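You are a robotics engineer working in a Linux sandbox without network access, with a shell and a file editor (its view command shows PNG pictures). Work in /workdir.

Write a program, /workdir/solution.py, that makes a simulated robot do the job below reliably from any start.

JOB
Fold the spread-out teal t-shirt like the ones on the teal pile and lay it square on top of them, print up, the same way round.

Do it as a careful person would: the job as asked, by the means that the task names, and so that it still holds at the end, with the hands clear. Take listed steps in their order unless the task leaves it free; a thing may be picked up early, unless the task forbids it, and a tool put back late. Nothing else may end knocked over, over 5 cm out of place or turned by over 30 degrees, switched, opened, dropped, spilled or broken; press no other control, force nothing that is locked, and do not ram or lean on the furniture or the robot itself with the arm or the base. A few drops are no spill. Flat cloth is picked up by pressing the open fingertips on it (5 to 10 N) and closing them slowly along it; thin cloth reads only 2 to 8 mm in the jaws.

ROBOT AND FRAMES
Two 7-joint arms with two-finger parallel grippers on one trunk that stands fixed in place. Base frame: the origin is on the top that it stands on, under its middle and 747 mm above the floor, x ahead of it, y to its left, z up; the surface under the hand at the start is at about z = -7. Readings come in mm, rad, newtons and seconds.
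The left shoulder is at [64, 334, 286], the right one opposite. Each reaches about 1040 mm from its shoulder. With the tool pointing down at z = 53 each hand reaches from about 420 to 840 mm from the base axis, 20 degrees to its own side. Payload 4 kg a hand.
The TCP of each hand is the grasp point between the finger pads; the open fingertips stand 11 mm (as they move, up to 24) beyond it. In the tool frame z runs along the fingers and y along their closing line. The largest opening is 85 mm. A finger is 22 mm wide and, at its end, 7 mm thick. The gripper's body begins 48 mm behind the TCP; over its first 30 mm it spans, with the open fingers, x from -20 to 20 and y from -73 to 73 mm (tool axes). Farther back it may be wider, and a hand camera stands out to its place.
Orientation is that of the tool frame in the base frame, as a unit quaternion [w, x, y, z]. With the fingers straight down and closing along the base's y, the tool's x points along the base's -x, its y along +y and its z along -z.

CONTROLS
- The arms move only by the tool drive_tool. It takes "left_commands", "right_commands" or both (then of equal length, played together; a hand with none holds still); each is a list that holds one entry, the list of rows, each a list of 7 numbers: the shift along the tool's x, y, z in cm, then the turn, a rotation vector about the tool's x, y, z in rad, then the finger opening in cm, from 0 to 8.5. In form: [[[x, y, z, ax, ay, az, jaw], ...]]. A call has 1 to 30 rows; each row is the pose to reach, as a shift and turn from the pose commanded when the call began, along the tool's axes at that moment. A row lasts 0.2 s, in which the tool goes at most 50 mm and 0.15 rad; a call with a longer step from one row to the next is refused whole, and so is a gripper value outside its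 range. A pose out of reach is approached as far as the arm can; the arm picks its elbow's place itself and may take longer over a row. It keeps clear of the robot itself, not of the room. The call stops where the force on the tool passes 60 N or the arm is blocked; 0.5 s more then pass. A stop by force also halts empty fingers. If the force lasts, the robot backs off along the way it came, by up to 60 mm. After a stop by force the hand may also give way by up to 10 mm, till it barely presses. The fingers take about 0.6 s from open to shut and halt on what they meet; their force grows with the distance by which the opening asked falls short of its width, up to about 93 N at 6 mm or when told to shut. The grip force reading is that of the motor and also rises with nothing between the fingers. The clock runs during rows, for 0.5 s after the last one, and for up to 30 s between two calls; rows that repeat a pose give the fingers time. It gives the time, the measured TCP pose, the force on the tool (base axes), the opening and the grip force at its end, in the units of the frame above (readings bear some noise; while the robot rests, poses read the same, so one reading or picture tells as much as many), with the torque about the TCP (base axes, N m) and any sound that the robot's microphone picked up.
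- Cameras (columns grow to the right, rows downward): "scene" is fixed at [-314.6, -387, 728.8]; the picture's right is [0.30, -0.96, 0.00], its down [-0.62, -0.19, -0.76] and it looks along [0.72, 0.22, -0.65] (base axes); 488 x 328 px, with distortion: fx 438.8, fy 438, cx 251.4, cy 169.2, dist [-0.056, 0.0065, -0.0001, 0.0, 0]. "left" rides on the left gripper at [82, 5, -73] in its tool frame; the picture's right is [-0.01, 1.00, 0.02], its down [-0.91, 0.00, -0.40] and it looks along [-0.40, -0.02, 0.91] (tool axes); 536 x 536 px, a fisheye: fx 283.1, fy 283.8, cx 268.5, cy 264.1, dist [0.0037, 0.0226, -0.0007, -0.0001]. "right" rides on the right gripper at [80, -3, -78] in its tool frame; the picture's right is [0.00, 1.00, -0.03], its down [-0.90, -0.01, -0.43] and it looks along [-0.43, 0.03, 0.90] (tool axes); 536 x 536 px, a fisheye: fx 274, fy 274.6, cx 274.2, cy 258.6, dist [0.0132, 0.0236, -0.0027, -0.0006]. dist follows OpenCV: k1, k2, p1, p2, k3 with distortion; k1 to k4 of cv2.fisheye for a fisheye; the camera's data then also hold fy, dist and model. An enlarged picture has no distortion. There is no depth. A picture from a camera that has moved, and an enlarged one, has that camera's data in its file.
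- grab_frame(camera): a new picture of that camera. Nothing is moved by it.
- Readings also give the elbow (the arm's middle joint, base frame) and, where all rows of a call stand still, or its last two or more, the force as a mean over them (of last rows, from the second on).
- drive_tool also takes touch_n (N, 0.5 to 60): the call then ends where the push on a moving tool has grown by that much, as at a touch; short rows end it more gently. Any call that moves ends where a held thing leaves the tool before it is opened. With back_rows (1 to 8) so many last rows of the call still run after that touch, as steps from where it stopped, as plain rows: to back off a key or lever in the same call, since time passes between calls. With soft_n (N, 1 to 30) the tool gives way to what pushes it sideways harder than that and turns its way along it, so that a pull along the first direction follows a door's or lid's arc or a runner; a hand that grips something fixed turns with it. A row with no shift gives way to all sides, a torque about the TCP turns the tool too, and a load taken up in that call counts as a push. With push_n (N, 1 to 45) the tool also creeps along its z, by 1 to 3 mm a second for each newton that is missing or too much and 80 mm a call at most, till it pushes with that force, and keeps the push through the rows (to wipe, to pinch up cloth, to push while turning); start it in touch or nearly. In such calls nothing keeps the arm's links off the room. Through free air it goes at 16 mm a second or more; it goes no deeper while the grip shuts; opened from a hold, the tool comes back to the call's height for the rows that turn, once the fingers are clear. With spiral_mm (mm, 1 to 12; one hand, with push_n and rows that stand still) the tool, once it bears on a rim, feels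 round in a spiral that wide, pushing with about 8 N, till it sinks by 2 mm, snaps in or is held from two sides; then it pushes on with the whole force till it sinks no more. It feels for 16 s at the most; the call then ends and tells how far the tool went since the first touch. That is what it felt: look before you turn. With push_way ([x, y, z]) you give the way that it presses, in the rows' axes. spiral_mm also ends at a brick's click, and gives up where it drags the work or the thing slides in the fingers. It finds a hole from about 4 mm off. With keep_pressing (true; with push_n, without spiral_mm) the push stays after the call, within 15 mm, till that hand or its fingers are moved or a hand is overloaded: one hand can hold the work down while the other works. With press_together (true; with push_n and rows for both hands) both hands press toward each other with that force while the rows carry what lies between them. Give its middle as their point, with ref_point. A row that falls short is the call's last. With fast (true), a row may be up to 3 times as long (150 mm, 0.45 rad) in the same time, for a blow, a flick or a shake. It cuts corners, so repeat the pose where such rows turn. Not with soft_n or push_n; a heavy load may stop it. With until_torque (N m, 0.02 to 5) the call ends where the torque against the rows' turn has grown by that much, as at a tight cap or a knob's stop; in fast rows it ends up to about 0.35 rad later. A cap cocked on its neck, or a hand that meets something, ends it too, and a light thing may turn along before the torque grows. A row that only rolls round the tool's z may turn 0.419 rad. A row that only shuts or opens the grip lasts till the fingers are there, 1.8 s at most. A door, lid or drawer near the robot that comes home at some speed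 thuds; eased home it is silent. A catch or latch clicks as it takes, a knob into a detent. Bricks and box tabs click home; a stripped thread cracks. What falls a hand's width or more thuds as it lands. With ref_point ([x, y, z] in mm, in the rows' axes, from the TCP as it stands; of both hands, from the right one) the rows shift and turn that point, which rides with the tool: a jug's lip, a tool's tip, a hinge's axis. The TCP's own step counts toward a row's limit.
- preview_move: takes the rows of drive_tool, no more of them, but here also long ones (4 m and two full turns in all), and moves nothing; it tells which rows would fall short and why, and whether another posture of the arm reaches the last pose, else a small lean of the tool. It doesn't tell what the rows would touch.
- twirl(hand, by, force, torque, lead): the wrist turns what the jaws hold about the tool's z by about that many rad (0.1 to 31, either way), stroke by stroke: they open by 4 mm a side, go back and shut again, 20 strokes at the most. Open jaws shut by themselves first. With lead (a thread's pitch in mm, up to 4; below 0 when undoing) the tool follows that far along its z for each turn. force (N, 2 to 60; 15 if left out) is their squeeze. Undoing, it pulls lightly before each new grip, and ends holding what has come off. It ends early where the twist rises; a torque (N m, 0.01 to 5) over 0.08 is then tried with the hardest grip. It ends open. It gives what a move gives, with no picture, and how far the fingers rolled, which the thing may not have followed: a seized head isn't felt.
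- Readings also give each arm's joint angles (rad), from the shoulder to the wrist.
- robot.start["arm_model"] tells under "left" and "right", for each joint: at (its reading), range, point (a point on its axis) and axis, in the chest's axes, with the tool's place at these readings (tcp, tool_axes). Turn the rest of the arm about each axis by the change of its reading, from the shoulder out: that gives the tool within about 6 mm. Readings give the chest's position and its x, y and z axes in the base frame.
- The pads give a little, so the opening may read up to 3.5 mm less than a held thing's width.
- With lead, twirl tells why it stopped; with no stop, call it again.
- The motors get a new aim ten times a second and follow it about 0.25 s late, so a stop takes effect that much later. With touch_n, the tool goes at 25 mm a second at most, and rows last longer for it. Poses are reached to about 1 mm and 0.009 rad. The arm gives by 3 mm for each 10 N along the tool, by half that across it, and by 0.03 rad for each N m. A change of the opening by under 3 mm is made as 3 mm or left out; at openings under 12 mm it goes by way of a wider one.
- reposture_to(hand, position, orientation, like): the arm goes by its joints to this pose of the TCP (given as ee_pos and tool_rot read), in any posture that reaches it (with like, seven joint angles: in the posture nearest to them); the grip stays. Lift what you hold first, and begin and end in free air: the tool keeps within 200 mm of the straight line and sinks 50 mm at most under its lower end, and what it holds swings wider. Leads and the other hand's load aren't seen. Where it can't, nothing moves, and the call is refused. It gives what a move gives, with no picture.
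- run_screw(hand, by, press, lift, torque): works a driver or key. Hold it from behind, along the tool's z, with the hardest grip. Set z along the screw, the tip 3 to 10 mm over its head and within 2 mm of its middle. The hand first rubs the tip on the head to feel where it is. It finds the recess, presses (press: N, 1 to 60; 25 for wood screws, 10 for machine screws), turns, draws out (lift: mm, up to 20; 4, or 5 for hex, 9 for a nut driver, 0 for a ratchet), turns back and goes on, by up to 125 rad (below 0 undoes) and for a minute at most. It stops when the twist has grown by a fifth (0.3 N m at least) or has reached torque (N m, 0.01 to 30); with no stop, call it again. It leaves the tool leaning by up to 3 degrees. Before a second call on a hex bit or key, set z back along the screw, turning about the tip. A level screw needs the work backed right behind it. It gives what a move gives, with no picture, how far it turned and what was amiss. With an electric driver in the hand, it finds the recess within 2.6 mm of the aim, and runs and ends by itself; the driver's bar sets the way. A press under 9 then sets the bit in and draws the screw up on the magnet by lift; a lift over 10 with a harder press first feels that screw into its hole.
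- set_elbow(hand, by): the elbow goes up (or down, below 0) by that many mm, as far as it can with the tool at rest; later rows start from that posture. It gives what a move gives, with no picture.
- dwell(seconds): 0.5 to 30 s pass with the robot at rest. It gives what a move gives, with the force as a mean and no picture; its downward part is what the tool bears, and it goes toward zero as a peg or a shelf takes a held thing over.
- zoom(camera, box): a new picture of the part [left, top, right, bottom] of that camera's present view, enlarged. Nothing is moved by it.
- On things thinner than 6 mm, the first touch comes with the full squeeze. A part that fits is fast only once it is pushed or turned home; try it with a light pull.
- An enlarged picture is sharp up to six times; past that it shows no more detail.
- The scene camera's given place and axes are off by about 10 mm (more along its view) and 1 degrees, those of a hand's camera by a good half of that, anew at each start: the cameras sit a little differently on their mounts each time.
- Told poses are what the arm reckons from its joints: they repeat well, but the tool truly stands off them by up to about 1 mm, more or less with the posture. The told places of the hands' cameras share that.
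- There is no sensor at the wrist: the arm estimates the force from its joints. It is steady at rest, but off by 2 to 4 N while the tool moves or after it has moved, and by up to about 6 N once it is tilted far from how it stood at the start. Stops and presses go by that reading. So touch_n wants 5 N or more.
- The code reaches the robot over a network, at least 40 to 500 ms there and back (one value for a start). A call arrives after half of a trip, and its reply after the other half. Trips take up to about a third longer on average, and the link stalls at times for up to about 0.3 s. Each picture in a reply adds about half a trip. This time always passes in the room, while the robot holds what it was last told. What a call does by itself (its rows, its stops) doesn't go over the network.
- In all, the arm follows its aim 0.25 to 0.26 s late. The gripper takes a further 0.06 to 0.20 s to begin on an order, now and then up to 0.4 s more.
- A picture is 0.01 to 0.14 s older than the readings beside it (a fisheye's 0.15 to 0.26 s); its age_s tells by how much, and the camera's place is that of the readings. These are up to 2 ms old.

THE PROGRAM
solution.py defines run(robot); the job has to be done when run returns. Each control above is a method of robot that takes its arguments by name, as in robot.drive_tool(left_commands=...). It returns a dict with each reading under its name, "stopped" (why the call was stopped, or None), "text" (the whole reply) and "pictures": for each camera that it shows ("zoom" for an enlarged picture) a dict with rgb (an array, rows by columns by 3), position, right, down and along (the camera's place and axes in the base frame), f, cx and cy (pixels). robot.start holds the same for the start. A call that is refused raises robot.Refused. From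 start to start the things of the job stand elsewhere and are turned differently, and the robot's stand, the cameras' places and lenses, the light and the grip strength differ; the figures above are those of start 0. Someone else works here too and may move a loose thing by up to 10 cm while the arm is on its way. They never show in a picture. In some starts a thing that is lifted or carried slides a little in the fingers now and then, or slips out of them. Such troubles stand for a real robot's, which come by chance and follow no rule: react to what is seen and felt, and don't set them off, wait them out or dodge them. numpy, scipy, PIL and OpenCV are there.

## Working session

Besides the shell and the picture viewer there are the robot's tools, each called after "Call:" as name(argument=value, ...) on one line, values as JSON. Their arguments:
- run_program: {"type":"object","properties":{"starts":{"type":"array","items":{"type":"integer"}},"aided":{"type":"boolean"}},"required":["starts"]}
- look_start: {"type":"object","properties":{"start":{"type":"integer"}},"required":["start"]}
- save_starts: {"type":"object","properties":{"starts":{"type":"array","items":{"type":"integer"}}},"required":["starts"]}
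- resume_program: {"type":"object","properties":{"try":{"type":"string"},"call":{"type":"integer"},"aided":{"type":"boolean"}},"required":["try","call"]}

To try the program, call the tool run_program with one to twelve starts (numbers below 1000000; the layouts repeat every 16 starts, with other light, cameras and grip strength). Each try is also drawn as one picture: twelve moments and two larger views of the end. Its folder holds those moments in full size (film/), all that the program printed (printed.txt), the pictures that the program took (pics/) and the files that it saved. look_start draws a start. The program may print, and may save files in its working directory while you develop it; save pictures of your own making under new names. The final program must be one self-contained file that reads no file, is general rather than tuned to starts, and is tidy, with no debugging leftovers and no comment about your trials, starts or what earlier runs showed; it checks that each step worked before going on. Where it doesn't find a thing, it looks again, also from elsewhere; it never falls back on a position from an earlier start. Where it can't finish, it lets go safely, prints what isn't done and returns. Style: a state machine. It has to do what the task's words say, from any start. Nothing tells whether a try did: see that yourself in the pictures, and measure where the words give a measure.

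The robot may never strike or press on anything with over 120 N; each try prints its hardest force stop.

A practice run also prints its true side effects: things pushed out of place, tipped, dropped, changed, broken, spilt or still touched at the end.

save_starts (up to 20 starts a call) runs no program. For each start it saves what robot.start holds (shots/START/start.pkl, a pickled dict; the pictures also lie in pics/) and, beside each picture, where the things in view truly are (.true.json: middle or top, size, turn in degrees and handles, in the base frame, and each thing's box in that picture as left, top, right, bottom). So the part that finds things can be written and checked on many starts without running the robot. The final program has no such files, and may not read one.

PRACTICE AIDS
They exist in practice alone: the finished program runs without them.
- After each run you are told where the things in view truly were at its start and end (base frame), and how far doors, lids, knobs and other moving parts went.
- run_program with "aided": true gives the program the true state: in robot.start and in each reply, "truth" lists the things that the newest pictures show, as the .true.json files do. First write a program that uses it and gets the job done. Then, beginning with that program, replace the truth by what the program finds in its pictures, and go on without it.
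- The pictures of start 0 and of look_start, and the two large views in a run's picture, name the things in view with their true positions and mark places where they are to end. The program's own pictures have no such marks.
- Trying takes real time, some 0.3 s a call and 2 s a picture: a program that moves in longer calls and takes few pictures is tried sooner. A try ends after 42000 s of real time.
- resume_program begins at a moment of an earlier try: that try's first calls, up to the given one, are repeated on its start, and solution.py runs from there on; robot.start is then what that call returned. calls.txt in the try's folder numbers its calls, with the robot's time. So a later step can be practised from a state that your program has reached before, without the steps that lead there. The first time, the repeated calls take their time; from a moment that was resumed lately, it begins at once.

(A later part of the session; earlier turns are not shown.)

```bash
cd /workdir && ls . src dev runs && wc -l src/* && cat src/a_head.py src/b_vision.py
```

```text
.:
dev
pics
runs
shots
solution.py
src
start0

dev:
cam.py
e1.py
e2.py
e3.py
e4.py
e5.py
e6.py
e7.py
hooks.py
lib.py
mk.sh
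mont.py
outline.py
p1.py
v1.py
v2.py
v3.py

runs:
002_start1
003_start11
004_start11
005_start11
006_start11
007_start11
008_start11
009_start11
010_start11

src:
a_head.py
b_vision.py
c_plan.py
d_motion.py
e_job.py
  114 src/a_head.py
  224 src/b_vision.py
  197 src/c_plan.py
  126 src/d_motion.py
  224 src/e_job.py
  885 total
"""Fold the spread-out teal t-shirt and lay it on the teal pile.

The shirt stays print up throughout. For each fold both hands pinch the fold
line, lift it until the cloth hangs, and lay it down so that the loose part
trails underneath: first the two sides, then the lower half, which is laid
straight onto the pile.

Lengths are in mm and angles in rad, in the base frame. A hand's pose is
[x, y, z, heading, lean_x, lean_y]: the place of its fingertips, the direction
of its camera side, and the way its body leans from the vertical. On a garment,
s runs from the hem to the collar and t to the left of that.
"""
from dataclasses import dataclass
from enum import Enum, auto
from itertools import product

import cv2
import numpy as np
from scipy.optimize import least_squares
from scipy.spatial import ConvexHull
from scipy.spatial.transform import Rotation

HANDS = ("left", "right")
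UP = np.array([0.0, 0.0, 1.0])
TIP = 23.0              # nearly shut fingertips beyond the TCP
OPEN = 85.0
ROW_TIME = 0.2
MAX_ROWS = 30
PRESS_N = 7.0
EMPTY_JAWS = 0.8        # a smaller opening holds no cloth
WORK_MARGIN = 85.0      # how far the arms may stray beyond the cloth and their bases

# Half the outline (s, t) of a t-shirt from hem to neck; it is scaled to the one in view.
HALF_SHIRT = np.array([(0, 136), (211, 137), (192, 175), (266, 221), (326, 115),
                       (353, 57), (363, 47), (351, 28), (349, 0)], float)
SHIRT = np.vstack([HALF_SHIRT, HALF_SHIRT[-2::-1] * [1, -1]])
SHIRT_LENGTH = SHIRT[:, 0].max()
FLAME_S = 243.0         # the flame of the printed candle


class Trouble(Exception):
    """A step can't go on as planned."""


# ---------------------------------------------------------------- geometry

def wrap(angle):
    return (angle + np.pi) % (2 * np.pi) - np.pi


def unit(angle):
    return np.array([np.cos(angle), np.sin(angle)])


def bearing(vector):
    return np.arctan2(vector[..., 1], vector[..., 0])


def norm(vectors):
    return np.linalg.norm(vectors, axis=-1)


def excess(values):
    return np.maximum(values, 0.0)


@dataclass
class Frame:
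    """A garment's own (s, t) coordinates on the table."""
    origin: np.ndarray
    heading: float

    @property
    def axes(self):
        return np.array([unit(self.heading), unit(self.heading + np.pi / 2)])

    def to_base(self, st):
        return self.origin + np.asarray(st, float) @ self.axes

    def to_local(self, xy):
        return (np.asarray(xy, float) - self.origin) @ self.axes.T


def lean_matrices(leans):
    leans = np.atleast_2d(leans)
    return Rotation.from_rotvec(np.c_[-leans[:, 1], leans[:, 0], np.zeros(len(leans))]).as_matrix()


def tool_frames(poses):
    """TCP positions and tool axes (as columns) of hand poses."""
    poses = np.atleast_2d(poses)
    cos, sin = np.cos(poses[:, 3]), np.sin(poses[:, 3])
    upright = np.zeros((len(poses), 3, 3))
    upright[:, 0, 0], upright[:, 1, 0] = cos, sin
    upright[:, 0, 1], upright[:, 1, 1] = sin, -cos
    upright[:, 2, 2] = -1
    axes = lean_matrices(poses[:, 4:]) @ upright
    return poses[:, :3] - TIP * axes[:, :, 2], axes


def pose_of(tcp, quaternion):
    axes = Rotation.from_quat(np.roll(quaternion, -1)).as_matrix()
    back = -axes[:, 2]
    lean = unit(bearing(back)) * np.arctan2(norm(back[:2]), back[2])
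    heading = bearing(lean_matrices(lean)[0].T @ axes[:, 0])
    return np.r_[np.asarray(tcp) + TIP * axes[:, 2], heading, lean]


def drawn_back(poses, distance):
    """The poses moved back along their own fingers."""
    poses = np.array(poses)
    poses[:, :3] -= distance * tool_frames(poses)[1][:, :, 2]
    return poses


# ---------------------------------------------------------------- seeing

def camera_frame(picture, error):
    """A camera's place and axes (as rows), corrected by a shift and a turn in its own axes."""
    axes = np.array([picture["right"], picture["down"], picture["along"]], float)
    return picture["position"] + error[:3] @ axes, Rotation.from_rotvec(error[3:]).as_matrix() @ axes


def pixels_of(picture, rays):
    """Columns and rows of rays given in camera axes, and which of them are in the picture."""
    off_axis = norm(rays[..., :2]) + 1e-9
    angle = np.arctan2(off_axis, rays[..., 2])
    if picture["model"] == "fisheye":
        radius, terms = angle, picture["dist"]
    else:
        radius, terms = np.tan(np.minimum(angle, 1.0)), picture["dist"][:2]
    radius = radius * (1 + sum(k * radius ** (2 * n + 2) for n, k in enumerate(terms)))
    columns = picture["cx"] + picture["f"] * radius * rays[..., 0] / off_axis
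    rows = picture["cy"] + picture["fy"] * radius * rays[..., 1] / off_axis
    height, width = picture["rgb"].shape[:2]
    seen = (angle < 1.02) & (columns > 1) & (columns < width - 2) & (rows > 1) & (rows < height - 2)
    return columns.astype(np.float32), rows.astype(np.float32), seen


def signed_distance(points, polygon):
    """Distance of points from a closed polygon, signed by the side of the nearest edge."""
    edges = np.roll(polygon, -1, axis=0) - polygon
    offsets = points[:, None] - polygon
    share = np.clip((offsets * edges).sum(2) / (edges ** 2).sum(1), 0, 1)
    offsets = offsets - share[..., None] * edges
    nearest = norm(offsets).argmin(1)
    offset, edge = offsets[np.arange(len(points)), nearest], edges[nearest]
    return norm(offset) * np.sign(edge[:, 0] * offset[:, 1] - edge[:, 1] * offset[:, 0])


@dataclass
class Patch:
    """A connected piece of teal cloth."""
    outline: np.ndarray
    area: float
    whole: bool
    flame: Frame | None     # at the print's flame, heading for the collar

    @property
    def middle(self):
        return np.array(cv2.minEnclosingCircle(self.outline.astype(np.float32))[0])


class TopView:
    """A picture redrawn as a map of one level plane."""

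    def __init__(self, picture, error, middle, height, radius=330.0, step=1.5):
        self.picture, self.height, self.step = picture, height, step
        ticks = np.arange(-radius, radius, step)
        self.xy = np.dstack(np.meshgrid(middle[0] + ticks, middle[1] + ticks))
        self.place, self.axes = camera_frame(picture, error)
        columns, rows, self.seen = pixels_of(picture, self.rays(self.xy))
        rgb = cv2.GaussianBlur(picture["rgb"].astype(np.float32), (0, 0), 0.8)
        self.rgb = cv2.remap(rgb, columns, rows, cv2.INTER_LINEAR)
        red, green, blue = cv2.split(self.rgb)
        cool = np.minimum(green, blue)
        tealness = (cool - red) / (cool + red + 12)
        self.teal = self.seen & (tealness > 0.12)
        self.warm = self.seen & (tealness < -0.06)
        self.yellow = self.warm & (green > 0.62 * red) & (green > 1.25 * blue)

    def rays(self, xy):
        """Rays, in camera axes, to points of the plane."""
        return (xy - self.place[:2]) @ self.axes[:, :2].T + (self.height - self.place[2]) * self.axes[:, 2]

    def grown(self, mask, by):
        """A mask grown by a distance, or shrunk where that is negative."""
        size = 2 * round(abs(by) / self.step) + 1
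        disc = cv2.getStructuringElement(cv2.MORPH_ELLIPSE, (size, size))
        return (cv2.dilate if by > 0 else cv2.erode)(mask.astype(np.uint8), disc) > 0

    def filled(self, outline):
        corners = np.round((outline - self.xy[0, 0]) / self.step).astype(np.int32)
        return cv2.fillPoly(np.zeros(self.teal.shape, np.uint8), [corners], 1) > 0

    def flames(self):
        """The printed candle flames: yellow spots amid teal, each above its warm-coloured candle."""
        count, labels, stats, _ = cv2.connectedComponentsWithStats(self.yellow.astype(np.uint8))
        found = []
        for label in range(1, count):
            if not 50 < stats[label, cv2.CC_STAT_AREA] * self.step ** 2 < 700:
                continue
            spot = labels == label
            middle = self.xy[spot].mean(0)
            distance = norm(self.xy - middle)
            candle = self.warm & (distance > 18) & (distance < 42)
            ring = self.grown(spot, 8) & ~self.grown(spot, 4)
            if self.teal[ring].mean() > 0.6 and candle.sum() * self.step ** 2 > 250:
                found.append(Frame(middle, bearing(middle - self.xy[candle].mean(0))))
        return found

    def patches(self):
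        """The pieces of teal cloth in view, largest first."""
        cloth = self.grown(self.grown(self.teal, -3), 4.5)
        rim = self.grown(np.pad(~self.seen[1:-1, 1:-1], 1, constant_values=True), 3)
        flames, found = self.flames(), []
        for contour in cv2.findContours(cloth.astype(np.uint8), cv2.RETR_EXTERNAL, cv2.CHAIN_APPROX_NONE)[0]:
            area = cv2.contourArea(contour) * self.step ** 2
            if area < 2500:
                continue
            columns, rows = contour[:, 0].T
            outline = self.xy[rows, columns]
            hull = cv2.convexHull(outline.astype(np.float32))
            own = [f for f in flames if cv2.pointPolygonTest(hull, tuple(f.origin), False) > 0]
            found.append(Patch(outline, area, not rim[rows, columns].any(), own[0] if own else None))
        return sorted(found, key=lambda patch: -patch.area)

    def differs_from(self, outline):
        """Whether cloth shows outside this outline, or bare table inside it."""
        inside = self.filled(outline)
        outer = self.grown(inside, 32) & ~self.grown(inside, 16)
        inner = self.grown(inside, -14) & ~self.grown(inside, -30)
        steep = norm(self.xy - self.place[:2]) < 2.2 * (self.place[2] - self.height)
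        bright = self.rgb[..., 0] > 1.5 * np.median(self.rgb[self.teal, 0]) if self.teal.any() else True
        wrong = steep & ((outer & self.teal) | (inner & self.warm & bright))
        return wrong.sum() * self.step ** 2 > 500


def calibrate(sightings, height):
    """The camera's mounting error and the cloth's height, from several views of the flat shirt."""
    rays = [view.rays(patch.outline[::6]) for view, patch in sightings]
    flame = sightings[0][1].flame
    spread = np.r_[[5.0] * 3, [0.008] * 3, 8.0, 200.0, 200.0, 1.0, 0.2, 0.2]

    def residuals(guess):
        values = guess * spread
        frame = Frame(flame.origin + values[7:9], flame.heading + values[9])
        misses = [4 * guess]
        for (view, _), own in zip(sightings, rays):
            place, axes = camera_frame(view.picture, values[:6])
            ways = own @ axes
            points = place[:2] + ways[:, :2] * (height + values[6] - place[2]) / ways[:, 2:]
            misses.append(signed_distance(frame.to_local(points) / (1 + values[10:]) + [FLAME_S, 0], SHIRT))
        return np.concatenate(misses)

    fit = least_squares(residuals, np.zeros(len(spread)), loss="soft_l1", f_scale=3.0, max_nfev=25)
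    values = fit.x * spread
    misfit = max(np.percentile(abs(fit.fun[len(spread):]), 75), abs(fit.x[:7]).max())
    return values[:6], height + values[6], 1 + values[10:], misfit


class Shirt:
    """How the shirt lies: its frame (at the middle of the hem) and how far it reaches to each side."""

    STATIONS = np.arange(20.0, 321.0, 20.0)

    def __init__(self, patch, scale):
        self.patch, self.scale = patch, scale
        self.stations = self.STATIONS * scale[0]
        self.frame = Frame(patch.flame.to_base([-FLAME_S * scale[0], 0]), patch.flame.heading)
        for _ in range(3):
            self.align()
        along, across = self.frame.to_local(patch.outline).T
        self.collar = along.max()
        self.hem = np.median(along[(abs(across) < 50) & (along < along.min() + 60)])

    def align(self):
        """Fit the frame to the print, the collar, the hem and any side that lies open."""
        along, across = self.frame.to_local(self.patch.outline).T
        use = abs(across) < 52 * self.scale[1]
        for side in (1, -1):
            if self.lies_open(side):
                use |= side * across > 0
        hem = self.patch.outline[use & (along < along.min() + 25) & (abs(across) < 120)][::3]
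        rest = self.patch.outline[use & (along > along.min() + 25)][::3]

        def residuals(guess):
            frame = Frame(guess[:2], guess[2])
            level = frame.to_local(hem)[:, 0]
            return np.r_[signed_distance(frame.to_local(rest), SHIRT * self.scale),
                         0.5 * (level - level.sum() / max(len(level), 1)),
                         np.full(15, frame.to_local(self.patch.flame.origin)[1])]

        fit = least_squares(residuals, np.r_[self.frame.origin, self.frame.heading],
                            x_scale=[1, 1, 0.005], loss="soft_l1", f_scale=3.0, max_nfev=15)
        self.frame = Frame(fit.x[:2], fit.x[2])

    def reach(self, side):
        """The cloth's extent from the centre line at each station."""
        along, across = self.frame.to_local(self.patch.outline).T
        return np.array([(side * across[abs(along - s) < 5]).max(initial=0) for s in self.stations])

    def lies_open(self, side):
        reach = self.reach(side) / self.scale[1]
        return np.median(reach[:8]) > 110 and reach.max() > 185


@dataclass
class Pile:
    frame: Frame            # at its middle, heading for the collar
    size: np.ndarray        # length and width
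    outline: np.ndarray     # in its own frame
    flame: np.ndarray       # in its own frame
    top: float


def measure_pile(patch, flame, top):
    """Square a frame to the two sides and the folded edge of a pile's outline."""
    frame = Frame(patch.middle, flame.heading)
    for _ in range(3):
        along, across = frame.to_local(patch.outline).T
        sides = [(abs(along) < 0.6 * along.max()) & (k * across > 0) for k in (1, -1)]
        fold = (abs(across) < 0.6 * across.max()) & (along < 0)
        slopes = [np.polyfit(along[side], across[side], 1)[0] for side in sides]
        frame.heading += np.mean(slopes + [-np.polyfit(across[fold], along[fold], 1)[0]])
        low, high = np.percentile(frame.to_local(patch.outline), [1, 99], axis=0)
        frame.origin = frame.to_base((low + high) / 2)
    return Pile(frame, high - low, frame.to_local(patch.outline), frame.to_local(flame.origin), top)


def crossing(views, points):
    """The place nearest to the views' lines of sight through points of their planes."""
    across = []
    for view, point in zip(views, points):
        way = np.r_[point, view.height] - view.place
        across.append(np.eye(3) - np.outer(way, way) / (way @ way))
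    return np.linalg.solve(sum(across), sum(a @ view.place for a, view in zip(across, views)))
```

```bash
cd /workdir && cat src/c_plan.py src/d_motion.py
```

```text
# ---------------------------------------------------------------- reach planning

class ArmModel:
    """One arm, elbow up, as a chain of balls."""

    # Centres in the tool frame and radii: fingers, knuckles, cameras, body and wrist.
    HAND = np.array([(0, 0, 0, 18), (0, 36, -52, 26), (0, -36, -52, 26), (88, 0, -85, 28),
                     (52, 22, -155, 26), (52, -22, -155, 26), (0, 0, -105, 40),
                     (0, 0, -155, 44), (0, 0, -205, 46), (0, 0, -260, 56), (0, 0, -310, 62)], float)
    FOREARM = np.linspace(0.17, 0.83, 5)
    UPPER_ARM = np.linspace(0.87, 0.0, 8)
    COLUMN = np.linspace(0.8, 0.1, 5)
    RADII = np.r_[HAND[:, 3], [48] * 5, 68, [58] * 8, [50] * 5]

    def __init__(self, description, chest):
        joints = np.array(description["point"]) + chest
        self.shoulder = np.r_[joints[0, :2], joints[1, 2]]
        self.upper = norm(joints[3] - joints[1])
        self.fore = norm(joints[5] - joints[3])
        self.wrist_to_tcp = norm(np.array(description["tcp"]) + chest - joints[5])
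        self.sense = np.sign(description["axis"][0][2])
        bent = description["range"][3][1]
        self.nearest = np.sqrt(self.upper ** 2 + self.fore ** 2 + 2 * self.upper * self.fore * np.cos(bent))

    def skeleton(self, poses):
        """TCP, tool axes, wrist and elbow for each pose."""
        tcp, axes = tool_frames(poses)
        wrist = tcp - self.wrist_to_tcp * axes[:, :, 2]
        span = norm(wrist - self.shoulder)[:, None]
        out = (wrist - self.shoulder) / span
        span = np.clip(span, self.upper - self.fore + 1, self.upper + self.fore - 1)
        along = (self.upper ** 2 - self.fore ** 2 + span ** 2) / (2 * span)
        rise = UP - out * out[:, 2:]
        elbow = self.shoulder + along * out + np.sqrt(self.upper ** 2 - along ** 2) * rise / norm(rise)[:, None]
        return tcp, axes, wrist, elbow

    def azimuth(self, poses):
        return bearing(self.skeleton(poses)[2] - self.shoulder)

    def joints(self, pose):
        """The joint angles of the elbow-up posture."""
        _, axes, wrist, elbow = (part[0] for part in self.skeleton(pose))
        angles, frame = [], np.eye(3)
        for link in (elbow - self.shoulder, wrist - elbow, axes[:, 2]):
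            link = frame.T @ link
            turn, bend = bearing(link), np.arctan2(norm(link[:2]), link[2])
            straight = 0.0 if angles else self.azimuth(pose)[0]
            if abs(wrap(turn - straight)) > np.pi / 2:
                turn, bend = wrap(turn + np.pi), -bend
            frame = frame @ Rotation.from_euler("ZY", [turn, bend]).as_matrix()
            angles += [self.sense * turn, bend]
        return np.array(angles + [self.sense * bearing(-frame.T @ axes[:, 0])])

    def balls_and_strain(self, poses):
        """Ball centres, and by how much (roughly in mm) each pose passes the arm's limits."""
        tcp, axes, wrist, elbow = self.skeleton(poses)
        balls = np.concatenate([
            tcp[:, None] + self.HAND[:, :3] @ axes.transpose(0, 2, 1),
            wrist[:, None] + self.FOREARM[:, None] * (elbow - wrist)[:, None],
            elbow[:, None],
            self.shoulder + self.UPPER_ARM[:, None] * (elbow - self.shoulder)[:, None],
            np.broadcast_to(self.shoulder * np.c_[np.ones((5, 2)), self.COLUMN], (len(tcp), 5, 3))], axis=1)
        span = norm(wrist - self.shoulder)
        roll = wrap(poses[:, 3] - bearing(wrist - self.shoulder))
        bend = np.arccos(np.clip(((wrist - elbow) * axes[:, :, 2]).sum(1) / norm(wrist - elbow), -1, 1))
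        own = overlap(balls[:, :9], self.RADII[:9], balls[:, -13:], self.RADII[-13:])
        return balls, np.c_[excess(self.nearest + 14 - span), excess(span - self.upper - self.fore + 10),
                            100 * excess(abs(roll) - 2.88), 200 * excess(bend - 1.95), own]


def overlap(balls, radii, others, other_radii):
    """How far two sets of balls intrude on a small gap between them."""
    gaps = norm(balls[:, :, None] - others[:, None]) - radii[:, None] - other_radii
    return excess(8 - gaps.min(axis=(1, 2)))


class Planner:
    """Leans the hands so that both arms reach their poses and stay clear of things."""

    # The camera mast between the arms: centres and radii.
    MAST = np.array([(0, 0, 35, 48), (20, 0, 110, 42), (-60, 0, 115, 45)]
                    + [(25 - 0.23 * z, 0, z, 42) for z in range(170, 800, 60)], float)

    def __init__(self, start):
        chest = np.array(start["chest position"])
        self.arms = [ArmModel(start["arm_model"][hand], chest) for hand in HANDS]
        self.fence = None

    def work_around(self, points):
        """Keep hands and elbows near these points and the bases, and so off the room."""
        bases = [arm.shoulder[:2] + 45 * unit(a) for arm in self.arms for a in np.arange(8) * np.pi / 4]
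        self.fence = ConvexHull(np.vstack([points, bases, np.array(bases) - [200, 0]])).equations

    def strain(self, pairs):
        """For pairs of poses (n, 2, 6): the amounts by which they break each limit."""
        parts, chains = [], []
        for arm, poses in zip(self.arms, pairs.transpose(1, 0, 2)):
            balls, own = arm.balls_and_strain(poses)
            outer, radii = balls[:, :17], arm.RADII[:17]
            beyond = (outer[..., :2] @ self.fence[:, :2].T + self.fence[:, 2]).max(2) + radii
            lowest = (outer[:, 1:, 2] - radii[1:]).min(1)
            parts += [own, overlap(outer, radii, self.MAST[None, :, :3], self.MAST[:, 3]),
                      excess(beyond.max(1) - WORK_MARGIN), excess(poses[:, 2] + 15 - lowest)]
            chains.append(balls)
        parts.append(overlap(chains[0], ArmModel.RADII, chains[1], ArmModel.RADII))
        return np.column_stack(parts)

    def relax(self, pairs, pinch=False):
        """Adjust the leans along a path; returns the path and its cost.

        With pinch, the first poses keep both fingertips level with each other.
        """
        pairs = np.array(pairs, float)
        count = len(pairs)
        wanted = pairs[:, :, 4:].ravel()
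        rules = [np.eye(4 * count) * 10, np.kron(np.diff(np.eye(count), axis=0), np.eye(4)) * 12]
        if pinch:
            level = np.zeros((2, 4 * count))
            for k in range(2):
                level[k, 2 * k:2 * k + 2] = 600 * unit(pairs[0, k, 3] + np.pi / 2)
            rules.append(level)
        rules = np.vstack(rules)
        probes = np.zeros((5, 1, 2, 6))
        probes[1:, 0, :, 4:] = 0.01 * np.eye(4).reshape(4, 2, 2)
        change, best = np.zeros(4 * count), (None, np.inf)
        for damping in np.geomspace(300, 30000, 16):
            pairs[:, :, 4:] = (wanted + change).reshape(count, 2, 2)
            strain = self.strain((pairs + probes).reshape(-1, 2, 6)).reshape(5, count, -1)
            cost = np.sqrt(((strain[0] ** 2).sum() + ((rules @ change) ** 2).sum()) / count) + strain[0].max()
            if cost < best[1]:
                best = pairs.copy(), cost
            if cost < 0.1:
                break
            slopes = (strain[1:] - strain[0]).transpose(1, 0, 2) / 0.01
            hessian = rules.T @ rules
            gradient = hessian @ change + np.einsum("nij,nj->ni", slopes, strain[0]).ravel()
            for i, slope in enumerate(slopes):
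                hessian[4 * i:4 * i + 4, 4 * i:4 * i + 4] += slope @ slope.T
            change -= np.clip(np.linalg.solve(hessian + damping * np.eye(4 * count), gradient), -0.15, 0.15)
        return best

    def route(self, start, goal):
        """Waypoints through free air: both hands at once, or one after the other."""
        high = np.maximum(start[:, 2], goal[:, 2])
        corners = [(start + goal) / 2, np.array([goal[0], start[1]]), np.array([start[0], goal[1]])]
        corners += [np.c_[corner[:, :2], high, corner[:, 3:]] for corner in corners]
        corners += [np.c_[goal[:, :3], start[:, 3], goal[:, 4:]], np.c_[start[:, :3], goal[:, 3], start[:, 4:]]]
        allowed = self.strain(np.array([start, goal])).max(0)
        best = None, np.inf
        for corner in corners:
            path = np.concatenate([np.linspace(start, corner, 6)[1:], np.linspace(corner, goal, 6)[1:]])
            if (self.strain(path) - allowed).max() > 5:
                path[:-1] = self.relax(path)[0][:-1]
            steps = np.concatenate([[start], path])
            cost = (self.strain(np.concatenate([path, (steps[:-1] + steps[1:]) / 2])) - allowed).max()
            cost += 15 * abs(np.diff(steps[:, :, 4:], axis=0)).max()
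            if cost < best[1]:
                best = path, cost
            if cost < 8:
                break
        return best[0]


def side_fold_path(frame, side, pinches, height, drag, table, headings):
    """Pinch a side's fold line, lift it inward till the flap hangs, and lay it back down."""
    outward = side * frame.axes[1]
    profile = [(0, 0, 0), (-0.3 * height, 0.55 * height, 0), (-0.92 * height, height, 0),
               (-0.45 * height, 0.5 * height, 0.1), (-14, 22, 0.2), (drag, 10, 0.2)]
    return [[np.r_[frame.to_base(pinch) + shift * outward, table + z, heading, lean * outward]
             for pinch, heading in zip(pinches, headings)] for shift, z, lean in profile]


def stacking_path(strip, spread, hang, table, pile, pile_top, bases):
    """Pinch across the strip, lift it, and lay it on the pile from the collar's end back.

    The origins of strip and pile are the middle of the fold, before and after.
    """
    turn = wrap(pile.heading - strip.heading)
    high = pile_top + hang + 30
    over = pile.to_base([hang + 15, 0])
    stations = [(strip.origin, table, 0), (strip.origin, table + hang / 2, 0), (strip.origin, high - 15, 0)]
    for share in (0.25, 0.5, 0.75):
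        place = strip.origin + share * (over - strip.origin)
        for base in bases:
            place[0] = max(place[0], base[0] + np.sqrt(excess(200 ** 2 - (place[1] - base[1]) ** 2)))
        stations.append((place, high, share))
    stations.append((over, high, 1))
    for s, z in ((hang + 8, hang - 2), (95, 100), (25, 40), (0, 22)):
        stations.append((pile.to_base([s, 0]), pile_top + z, 1))
    path = []
    for place, z, share in stations:
        left = unit(strip.heading + share * turn + np.pi / 2)
        heading = strip.heading + share * turn - np.pi / 2
        path.append([np.r_[place + k * spread * left, z, heading, 0.1 * k * left] for k in (1, -1)])
    return path


# ---------------------------------------------------------------- moving

class Arms:
    """Drives both hands together and keeps track of what they were told."""

    def __init__(self, robot):
        self.robot, self.reply = robot, robot.start
        self.planner = Planner(robot.start)
        self.jaws = np.minimum(self.read("gripper_width"), OPEN)
        self.poses = self.measured()

    def read(self, name):
        return np.array([self.reply[f"{hand}_{name}"] for hand in HANDS], float)

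    def measured(self):
        """The measured poses, their headings counted the way the wrists are wound."""
        poses = np.array([pose_of(*told) for told in zip(self.read("ee_pos"), self.read("tool_rot"))])
        for arm, pose, joints in zip(self.planner.arms, poses, self.read("joint angles")):
            wound = arm.azimuth(pose)[0] + arm.sense * (joints[6] + joints[4] * np.cos(joints[5]))
            pose[3] = wound + wrap(pose[3] - wound)
        return poses

    def rows(self, steps, jaws):
        """The arguments of drive_tool for a list of pose pairs."""
        commands = {}
        for k, hand in enumerate(HANDS):
            (origin,), (basis,) = tool_frames(self.poses[k])
            tcp, axes = tool_frames(steps[:, k])
            turns = Rotation.from_matrix(basis.T @ axes).as_rotvec()
            opening = np.full(len(steps), jaws[k] / 10)
            commands[f"{hand}_commands"] = [np.c_[(tcp - origin) @ basis / 10, turns, opening].tolist()]
        return commands

    def spaced(self, waypoints, shift, turn):
        """Even steps from the present poses through the waypoints."""
        steps = [self.poses]
        for goal in np.array(waypoints, float):
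            last = steps[-1]
            goal[:, 3] = last[:, 3] + wrap(goal[:, 3] - last[:, 3])
            travel = norm(tool_frames(goal)[0] - tool_frames(last)[0]).max() / shift
            swing = (abs(goal - last)[:, 3] + norm((goal - last)[:, 4:])).max() / turn
            steps += list(np.linspace(last, goal, int(max(travel, swing)) + 2)[1:])
        return np.array(steps[1:])

    def follow(self, waypoints, speed=230.0, jaws=None):
        """Go through the waypoints; raises Trouble where the arms stop short."""
        jaws = self.jaws if jaws is None else np.broadcast_to(np.array(jaws, float), 2)
        steps = self.spaced(waypoints, speed * ROW_TIME, 0.145)
        for first in range(0, len(steps), MAX_ROWS):
            part = steps[first:first + MAX_ROWS]
            self.reply = self.robot.drive_tool(**self.rows(part, jaws))
            self.poses, self.jaws = part[-1], jaws
            measured = self.measured()
            short = "out of reach" in self.reply["text"]
            if self.reply["stopped"] or short or norm((measured - self.poses)[:, :3]).max() > 8:
                self.poses = measured
                if self.reply["stopped"] or norm((measured - part[-1])[:, :3]).max() > 12:
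                    raise Trouble(self.reply["stopped"] or "a pose was out of reach")

    def can_follow(self, waypoints):
        steps = self.spaced(waypoints, 1000.0, 1.0)
        text = self.robot.preview_move(**self.rows(steps, self.jaws))["text"]
        print("PREVIEW", text[:600])
        return "short by" not in text

    def travel(self, goal, jaws=None):
        """Go to a pair of poses through free air, with the elbows up at the end."""
        goal = np.array(goal)
        for arm, pose in zip(self.planner.arms, goal):
            outward = arm.azimuth(pose)[0]
            pose[3] = outward + wrap(pose[3] - outward)
        for _ in range(2):
            try:
                self.follow(self.planner.route(self.poses, goal), jaws=jaws)
                self.raise_elbows(25)
                return
            except Trouble:
                self.raise_elbows(3)
        for hand, arm, pose in zip(HANDS, self.planner.arms, goal):
            (tcp,), (axes,) = tool_frames(pose)
            turn = np.roll(Rotation.from_matrix(axes).as_quat(), 1)
            try:
                self.reply = self.robot.reposture_to(hand=hand, position=(tcp + 40 * UP).tolist(),
                                                     orientation=turn.tolist(), like=arm.joints(pose).tolist())
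            except self.robot.Refused as refusal:
                raise Trouble(str(refusal)) from refusal
            self.poses = self.measured()
        self.follow([goal], jaws=jaws)

    def raise_elbows(self, allowed_sag):
        for k, (hand, arm) in enumerate(zip(HANDS, self.planner.arms)):
            sag = arm.skeleton(self.poses[k])[3][0, 2] - self.read("elbow")[k, 2]
            if sag > allowed_sag:
                try:
                    self.reply = self.robot.set_elbow(hand=hand, by=float(sag))
                except self.robot.Refused:
                    continue

    def press(self):
        """Let the fingertips creep down until they bear on the cloth; returns whether they do."""
        along = tool_frames(self.poses)[1][:, :, 2]
        idle = -(self.read("wrist_force") * along).sum(1)
        push = float(PRESS_N + np.clip(idle.mean() - 1, -2, 3))
        for _ in range(4):
            self.reply = self.robot.drive_tool(**self.rows(np.array([self.poses] * 7), self.jaws), push_n=push)
            borne = -(self.read("wrist_force") * along).sum(1) - idle
            self.poses = self.poses.copy()
            self.poses[:, :3] = self.measured()[:, :3] + 0.3 * excess(borne)[:, None] * along
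            if (borne + idle).min() > push - 2.2:
                return True
        return False

    def pinch(self):
        """Shut both grips; returns whether both hold cloth."""
        self.follow([self.poses, self.poses], jaws=0.0)
        return self.holding().all()

    def holding(self):
        return (self.jaws == 0) & (self.read("gripper_width") > EMPTY_JAWS)

    def let_go(self, opening=20.0):
        """Open a little and draw the fingers out of the cloth."""
        clear = drawn_back(self.poses, 40)
        self.follow([self.poses, self.poses, clear, clear + np.r_[40 * UP, 0, 0, 0]], speed=160, jaws=opening)
```

```bash
cd /workdir && cat src/e_job.py dev/hooks.py dev/mk.sh dev/v3.py dev/p1.py
```

```text
# ---------------------------------------------------------------- the job

class State(Enum):
    SEARCH = auto()
    CALIBRATE = auto()
    MEASURE_PILE = auto()
    INSPECT = auto()
    FOLD_SIDE = auto()
    STACK = auto()
    VERIFY = auto()
    GIVE_UP = auto()
    DONE = auto()


class Job:
    LOOK_HEIGHT = 340.0
    PILE_LOOK_HEIGHT = 250.0

    def __init__(self, robot):
        self.robot, self.arms = robot, Arms(robot)
        self.planner = self.arms.planner
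        self.eye = 1                    # the hand whose camera does the measuring
        self.camera_error = np.zeros(6)
        self.cloth_z = 0.0              # height of flat cloth, as seen
        self.table = None               # height of the fingertips on the table, as felt
        self.scale = np.ones(2)
        self.shirt_at = self.pile_at = self.shirt = self.pile = None
        self.sighting = None
        self.folds = {1: 0, -1: 0}
        self.open_sides = []
        self.problem = ""

    def run(self):
        steps = {State.SEARCH: self.search, State.CALIBRATE: self.calibrate,
                 State.MEASURE_PILE: self.measure_pile, State.INSPECT: self.inspect,
                 State.FOLD_SIDE: self.fold_side, State.STACK: self.stack,
                 State.VERIFY: self.verify}
        state = self.first
        while state is not State.DONE:
            state = steps[state]()

    first = State.SEARCH

    # Looking

    def snap(self, middle, height, radius=330.0):
        camera = HANDS[self.eye]
        picture = self.robot.grab_frame(camera=camera)["pictures"][camera]
        return TopView(picture, self.camera_error, middle, height, radius)

    def look(self, spot, height, heading=None, offset=(0, 0)):
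        """Hold the eye over a spot, with the other hand drawn back, and take a picture."""
        eye, other = self.planner.arms[self.eye], self.planner.arms[1 - self.eye]
        now = self.arms.poses

        def within_roll(arm, place, wish):
            outward = bearing(place - arm.shoulder[:2])
            return outward + np.clip(wish - outward, -2.3, 2.3)

        heading = within_roll(eye, spot + offset, now[self.eye, 3] if heading is None else heading)
        pairs = np.zeros((7, 2, 6))
        pairs[:, self.eye, :4] = np.r_[spot + offset - 40 * unit(heading), self.cloth_z + height, heading]
        for pair, azimuth in zip(pairs, np.linspace(-1.5, 1.5, 7)):
            place = other.shoulder[:2] + 190 * unit(azimuth)
            pair[1 - self.eye, :4] = np.r_[place, self.LOOK_HEIGHT, within_roll(other, place, now[1 - self.eye, 3])]
        costs = self.planner.strain(pairs).sum(1) + 0.01 * norm((pairs - now)[:, 1 - self.eye, :2])
        self.arms.travel(self.planner.relax([pairs[costs.argmin()]])[0][0])
        self.arms.reply = self.robot.dwell(seconds=0.5)
        return self.snap(spot, self.cloth_z)

    def fence_in(self):
        corners = self.pile.frame.to_base(np.array(list(product((-1, 1), repeat=2))) * (self.pile.size / 2 + 40))
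        self.planner.work_around(np.vstack([self.sighting[1].outline, corners]))

    # States

    def search(self):
        """Find the spread shirt and the pile, going by the teal in the first pictures."""
        pictures = self.robot.start["pictures"]
        hints = {camera: TopView(picture, np.zeros(6), (300, 0), 0.0, 800.0, 4.0).patches()
                 for camera, picture in pictures.items()}
        near = sorted(hints["left"] + hints["right"], key=lambda patch: -patch.area)
        near = [patch for patch in near if patch.area > 4000 and patch.middle[0] < 520]
        self.planner.work_around(np.vstack([self.arms.poses[:, :2] * 0.8] + [patch.outline for patch in near]))
        spots = [patch.middle for patch in near[:1]]
        spots += [patch.middle for patch in near[1:] + hints["scene"] if patch.middle[0] < 520]
        spots += [np.array([260.0, y]) for y in (-100, -500, 200)]
        visited = []
        while spots and (self.shirt_at is None or self.pile_at is None):
            spot = spots.pop(0)
            known = [place for place in (self.shirt_at, self.pile_at) if place is not None]
            if any(norm(spot - p) < 25 for p in visited) or any(norm(spot - p) < 230 for p in known):
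                continue
            visited.append(spot)
            view = self.look(spot, self.LOOK_HEIGHT)
            for patch in view.patches():
                if patch.flame is None or patch.area < 12000:
                    continue
                if patch.area < 45000:
                    self.pile_at = patch.middle if patch.whole else self.pile_at
                elif patch.whole and norm(patch.middle - spot) < 70:
                    self.shirt_at, self.sighting = patch.middle, (view, patch)
                spots.insert(0, patch.middle)
        if self.shirt_at is None or self.pile_at is None:
            raise Trouble("the spread shirt or the pile was not found")
        return State.CALIBRATE

    def calibrate(self):
        """Learn how the eye's camera sits, from views of the flat shirt from opposite sides."""
        outward = bearing(self.shirt_at - self.planner.arms[self.eye].shoulder[:2])
        turn = 1.3 * np.sign(self.arms.poses[self.eye, 3] - outward)
        sightings = []
        for heading, shift, height in ((turn, 80, 0), (turn, -80, 0), (-turn, 0, -30)):
            view = self.look(self.shirt_at, self.LOOK_HEIGHT + height, outward + heading, (shift - 50) * unit(outward))
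            sightings += [(view, patch) for patch in view.patches()[:1] if patch.flame]
        error, height, scale, misfit = calibrate(sightings, self.cloth_z)
        print("CAL", error, height, scale, misfit)
        self.camera_error, self.cloth_z, self.scale = error, height, scale
        return State.MEASURE_PILE

    def measure_pile(self):
        """Find the pile's height from two views of its print, and its outline from straight above."""
        aside = 130 * unit(bearing(self.shirt_at - self.pile_at))
        views = [self.look(self.pile_at, self.PILE_LOOK_HEIGHT, offset=offset) for offset in (aside, (0, 0))]
        flames = [[f for f in view.flames() if norm(f.origin - self.pile_at) < 150] for view in views]
        if not all(flames):
            raise Trouble("the pile's print was not seen")
        flame = crossing(views, [found[0].origin for found in flames])
        view = TopView(views[1].picture, self.camera_error, self.pile_at, flame[2] - 10, 250.0)
        patch = min(view.patches(), key=lambda patch: norm(patch.middle - flame[:2]))
        self.pile = measure_pile(patch, Frame(flame[:2], flames[1][0].heading), flame[2])
        self.pile_at = self.pile.frame.origin
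        print("PILE", self.pile.frame.origin, np.degrees(self.pile.frame.heading), self.pile.size, self.pile.flame, self.pile.top)
        self.fence_in()
        return State.INSPECT

    def inspect(self):
        """Look at the shirt and decide what it needs next."""
        view = self.look(self.shirt_at, self.LOOK_HEIGHT)
        if any(self.folds.values()):
            view = TopView(view.picture, self.camera_error, self.shirt_at, self.cloth_z + 4)
        patch = view.patches()[0]
        self.shirt, self.shirt_at = Shirt(patch, self.scale), patch.middle
        print("SHIRT", self.shirt.frame.origin, np.degrees(self.shirt.frame.heading), self.shirt.hem, self.shirt.collar, self.shirt.frame.to_local(patch.flame.origin))
        for side in (1, -1):
            print("   ", side, self.shirt.reach(side).round())
        self.open_sides = [side for side in (1, -1) if not self.folds[side]]
        return State.FOLD_SIDE if self.open_sides else State.STACK

    def take_hold(self, paths, opening):
        """Pinch the cloth at the start of the best path that the arms can follow; returns that path."""
        for path, cost in sorted(paths, key=lambda plan: plan[1])[:3]:
            print("PLAN", round(cost, 1), path[0].round(2).tolist())
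            self.arms.travel(drawn_back(path[0], 75), jaws=opening)
            if self.arms.can_follow(path):
                break
        else:
            raise Trouble("the arms can't reach this fold")
        self.arms.follow([drawn_back(path[0], 22 if self.table is None else 13)], speed=170)
        if not self.arms.press():
            raise Trouble("the fingers did not find the table")
        if self.table is None:
            self.table = (self.arms.measured()[:, 2] - 10 * np.sin(norm(self.arms.poses[:, 4:]))).mean() - 2
            print("TABLE", self.table)
        view = self.snap(self.arms.poses[self.eye, :2], self.cloth_z + 3, 250.0)
        print("MOVED", view.differs_from(self.shirt.patch.outline))
        if not self.arms.pinch():
            raise Trouble("the cloth was not caught")
        return path

    def fold_side(self):
        """Fold one side, sleeve and all, under the body."""
        frame, first = self.shirt.frame, len(self.open_sides) == 2
        table = self.cloth_z - 2 if self.table is None else self.table
        hem, shoulder, height, drag = FOLD[0] if first else FOLD[1]
        paths, sides = [], {}
        for side, order, *turns in product(self.open_sides, (1, -1), (0, np.pi), (0, np.pi)):
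            pinches = [(self.shirt.hem + 25, side * hem), (self.shirt.collar - 48, side * shoulder)][::order]
            path = side_fold_path(frame, side, pinches, height, drag, table, frame.heading + np.array(turns))
            paths.append(self.planner.relax(path, pinch=True))
            sides[id(paths[-1][0])] = side
        path = self.take_hold(paths, 26.0)
        self.folds[sides[id(path)]] += 1
        self.arms.follow(path[1:3], speed=140)
        self.arms.follow(path[3:], speed=120)
        self.arms.let_go()
        return State.INSPECT

    def stack(self):
        """Lift the strip by its middle, so that it hangs in half, and lay it on the pile."""
        shirt, pile = self.shirt, self.pile
        left, right = shirt.reach(1), shirt.reach(-1)
        slope, offset = np.polyfit(shirt.stations, (left - right) / 2, 1)
        middle = (shirt.hem + shirt.collar) / 2 - 4
        strip = Frame(shirt.frame.to_base([middle, offset + slope * middle]), shirt.frame.heading + slope)
        spread = max(np.interp(middle, shirt.stations, left + right) / 2 - 21, 48)
        length = shirt.collar - middle
        target = Frame(pile.frame.to_base([22 - length / 2, 0]), pile.frame.heading)
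        bases = [arm.shoulder for arm in self.planner.arms]
        paths = []
        for turns in product((0, np.pi), repeat=2):
            path = np.array(stacking_path(strip, spread, length - 18, self.table, target, pile.top, bases))
            path[:, :, 3] += turns
            paths.append(self.planner.relax(path, pinch=True))
        path = self.take_hold(paths, 36.0)
        self.arms.follow(path[1:3], speed=120)
        self.arms.follow(path[3:7], speed=150)
        view = self.snap(self.pile_at, pile.top, 250.0)
        print("PILEFLAME", [(pile.frame.to_local(f.origin) - pile.flame, wrap(f.heading - pile.frame.heading)) for f in view.flames()])
        self.arms.follow(path[7:], speed=100)
        self.arms.let_go(25.0)
        return State.VERIFY

    def verify(self):
        self.look(self.pile_at, self.PILE_LOOK_HEIGHT)
        return State.DONE


FOLD = [(60, 64, 150, 45), (64, 70, 142, 15)]


def run(robot):
    Job(robot).run()

# ======== development hooks ========
import time, pickle, sys
np.set_printoptions(precision=3,suppress=True,linewidth=200)
class Spy:
    def __init__(s,r): s.r=r; s.start=r.start; s.Refused=r.Refused; s.n=0; s.t0=time.time()
    def __getattr__(s,name):
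        def call(**kw):
            s.n+=1
            try: l=getattr(s.r,name)(**kw)
            except s.r.Refused as e: print('#',s.n,name,'REFUSED',e); raise
            f=sys._getframe(1); who=f.f_code.co_name+'<'+f.f_back.f_code.co_name
            if name in('drive_tool','set_elbow','reposture_to'):
                print(f"#{s.n} {who} t{l['clock']} r{time.time()-s.t0:.0f}",' | '.join(f"{np.round(l[h+'_ee_pos']).astype(int).tolist()} Fz{l[h+'_wrist_force'][2]} w{l[h+'_gripper_width']} g{l[h+'_grip_force']} q{np.round(l[h+'_joint angles'],1).tolist()}".replace(', ',',') for h in HANDS))
                for line in l['text'].split('\n'):
                    if not line.startswith(('left_','right_','clock','chest','left joints','right joints')): print('   !!',line)
            if name=='grab_frame' and l.get('truth'):
                for t in l['truth']:
                    if t['name']=='teal t-shirt': print('   TRUTH',t['own_corners'],t['neck'],t['top_z'])
            return l
        return call
_n=[0]
_init=TopView.__init__
def _tv(self,*a,**k):
    _init(self,*a,**k); _n[0]+=1
    if self.step<2:
        im=np.clip(self.rgb,0,255).astype('u1')
        for f in self.flames():
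            p=(f.origin-self.xy[0,0])/self.step; cv2.circle(im,tuple(p.astype(int)),1,(255,0,255),-1)
        cv2.imwrite(f'tv{_n[0]:02d}_{sys._getframe(2).f_code.co_name}.png',im.transpose(1,0,2)[::-1,::-1,::-1])
TopView.__init__=_tv
_verify=Job.verify
def _v(self):
    try: return _verify(self)
    finally:
        pic=self.robot.grab_frame(camera=HANDS[self.eye])['pictures'][HANDS[self.eye]]; P=self.pile
        S,T=np.meshgrid(np.arange(130,-130,-.5),np.arange(130,-130,-.5),indexing='ij')
        v=TopView.__new__(TopView); v.place,v.axes=camera_frame(pic,self.camera_error); v.height=P.top+12
        c,r,_=pixels_of(pic,v.rays(P.frame.to_base(np.dstack([S,T]))))
        im=cv2.remap(pic['rgb'],c,r,cv2.INTER_CUBIC)
        cv2.rectangle(im,(260-163,260-178),(260+163,260+178),(255,0,255),1); cv2.imwrite('end.png',im[...,::-1])
Job.verify=_v
def _dump(name):
    f=getattr(Job,name)
    def g(self):
        d={k:v for k,v in self.__dict__.items() if k in('eye','camera_error','cloth_z','table','scale','shirt_at','pile_at','folds')}
        if self.pile: d['pile']=(self.pile.frame.origin,self.pile.frame.heading,self.pile.size,self.pile.outline[::4],self.pile.flame,self.pile.top); d['fence']=self.planner.fence
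        print('==',name,'after call',self.robot.n); pickle.dump(d,open(f'state_{self.robot.n}.pkl','wb'))
        return f(self)
    setattr(Job,name,g)
for n_ in ('inspect','fold_side','stack','verify'): _dump(n_)
def run(robot):
    Job(Spy(robot)).run()
cd /workdir; cat src/[a-e]_*.py dev/hooks.py "$@" > solution.py; python3 -c "import solution"
import sys;sys.path.insert(0,'dev')
from v1 import things
import pickle,time,glob
exec(''.join(open(f).read() for f in sorted(glob.glob('src/[a-e]_*.py'))))
np.set_printoptions(precision=1,suppress=True,linewidth=220)
for s in range(32):
    d=pickle.load(open(f'shots/{s}/start.pkl','rb'))
    T=things(s); sh=[t for t in T if t['name']=='teal t-shirt'][0]; pl=sorted([t for t in T if t['name'].startswith('folded')],key=lambda t:-t['centre'][2])[0]
    c=np.array(sh['own_corners'])[:,:2]; O=(c[0]+c[1])/2; a=bearing(np.array(sh['neck'][:2])-O); F=Frame(O-9*unit(a),a)
    PF=Frame(np.array(pl['centre'][:2]),np.radians(pl['yaw']+90))
    t0=time.time()
    v=TopView(d['pictures']['left'],np.zeros(6),sh['centre'],sh['centre'][2]); w=TopView(d['pictures']['right'],np.zeros(6),pl['centre'],pl['centre'][2]+10,200)
    print(s,[(F.to_local(f.origin),round(np.degrees(f.heading-a))) for f in v.flames()],[(PF.to_local(f.origin),round(np.degrees(f.heading-PF.heading))) for f in w.flames()],end=' ')
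    for p in w.patches():
        if p.whole and p.flame: P=measure_pile(p,p.flame,0); print(PF.to_local(P.frame.origin),round(np.degrees(P.frame.heading-PF.heading),1),P.size,end='')
    print(round(time.time()-t0,2))
import sys;sys.path.insert(0,'dev')
from v1 import things
import pickle,time
exec(open('src/a_head.py').read()+open('src/c_plan.py').read())
np.set_printoptions(precision=2,suppress=True,linewidth=220)
names=['near','far','roll','bend','own','mast','fence','low']; names=['L'+n for n in names]+['R'+n for n in names]+['arms']
def rep(P,p): 
    s=P.strain(p); return {names[i]:(int(s[:,i].argmax()),round(s[:,i].max())) for i in range(17) if s[:,i].max()>1.5}
for s in range(16):
    T=things(s); sh=[t for t in T if t['name']=='teal t-shirt'][0]; pl=sorted([t for t in T if t['name'].startswith('folded')],key=lambda t:-t['centre'][2])[0]
    c=np.array(sh['own_corners'])[:,:2]; O=(c[0]+c[1])/2; a=bearing(np.array(sh['neck'][:2])-O); F=Frame(O-9*unit(a),a)
    PF=Frame(np.array(pl['centre'][:2]),np.radians(pl['yaw']+90))
    P=Planner(pickle.load(open(f'shots/{s}/start.pkl','rb')))
    P.work_around(np.vstack([F.to_base(SHIRT),PF.to_base([(i*110,j*130) for i in (1,-1) for j in (1,-1)])]))
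    t0=time.time(); print('start',s,round(np.degrees(a)))
    for side in (1,-1):
        out=[]
        for order,h0,h1 in product((1,-1),(0,np.pi),(0,np.pi)):
            pin=[(25,side*64),(310,side*70)][::order]
            p,cst=P.relax(side_fold_path(F,side,pin,145,40,0,[a+h0,a+h1]),True); out.append((cst,order,int(h0),int(h1),p))
        out.sort(key=lambda o:o[0]); o=out[0]; p=o[4]
        print('  side',side,[(round(o[0]),)+o[1:4] for o in out[:3]],'pinch',(p[0,:,4:]@F.axes.T).ravel(),'end',(p[-1,:,4:]@F.axes.T).ravel(),rep(P,p))
    p,cst=P.relax(stacking_path(Frame(F.to_base([180,0]),a),50,165,0,Frame(PF.to_base([-68,0]),PF.heading),40,[x.shoulder for x in P.arms]),True)
    print('  stack',round(cst),'pinch',(p[0,:,4:]@F.axes.T).ravel(),'over',(p[6,:,4:]@PF.axes.T).ravel(),'end',(p[-1,:,4:]@PF.axes.T).ravel(),rep(P,p),round(time.time()-t0,1))
```

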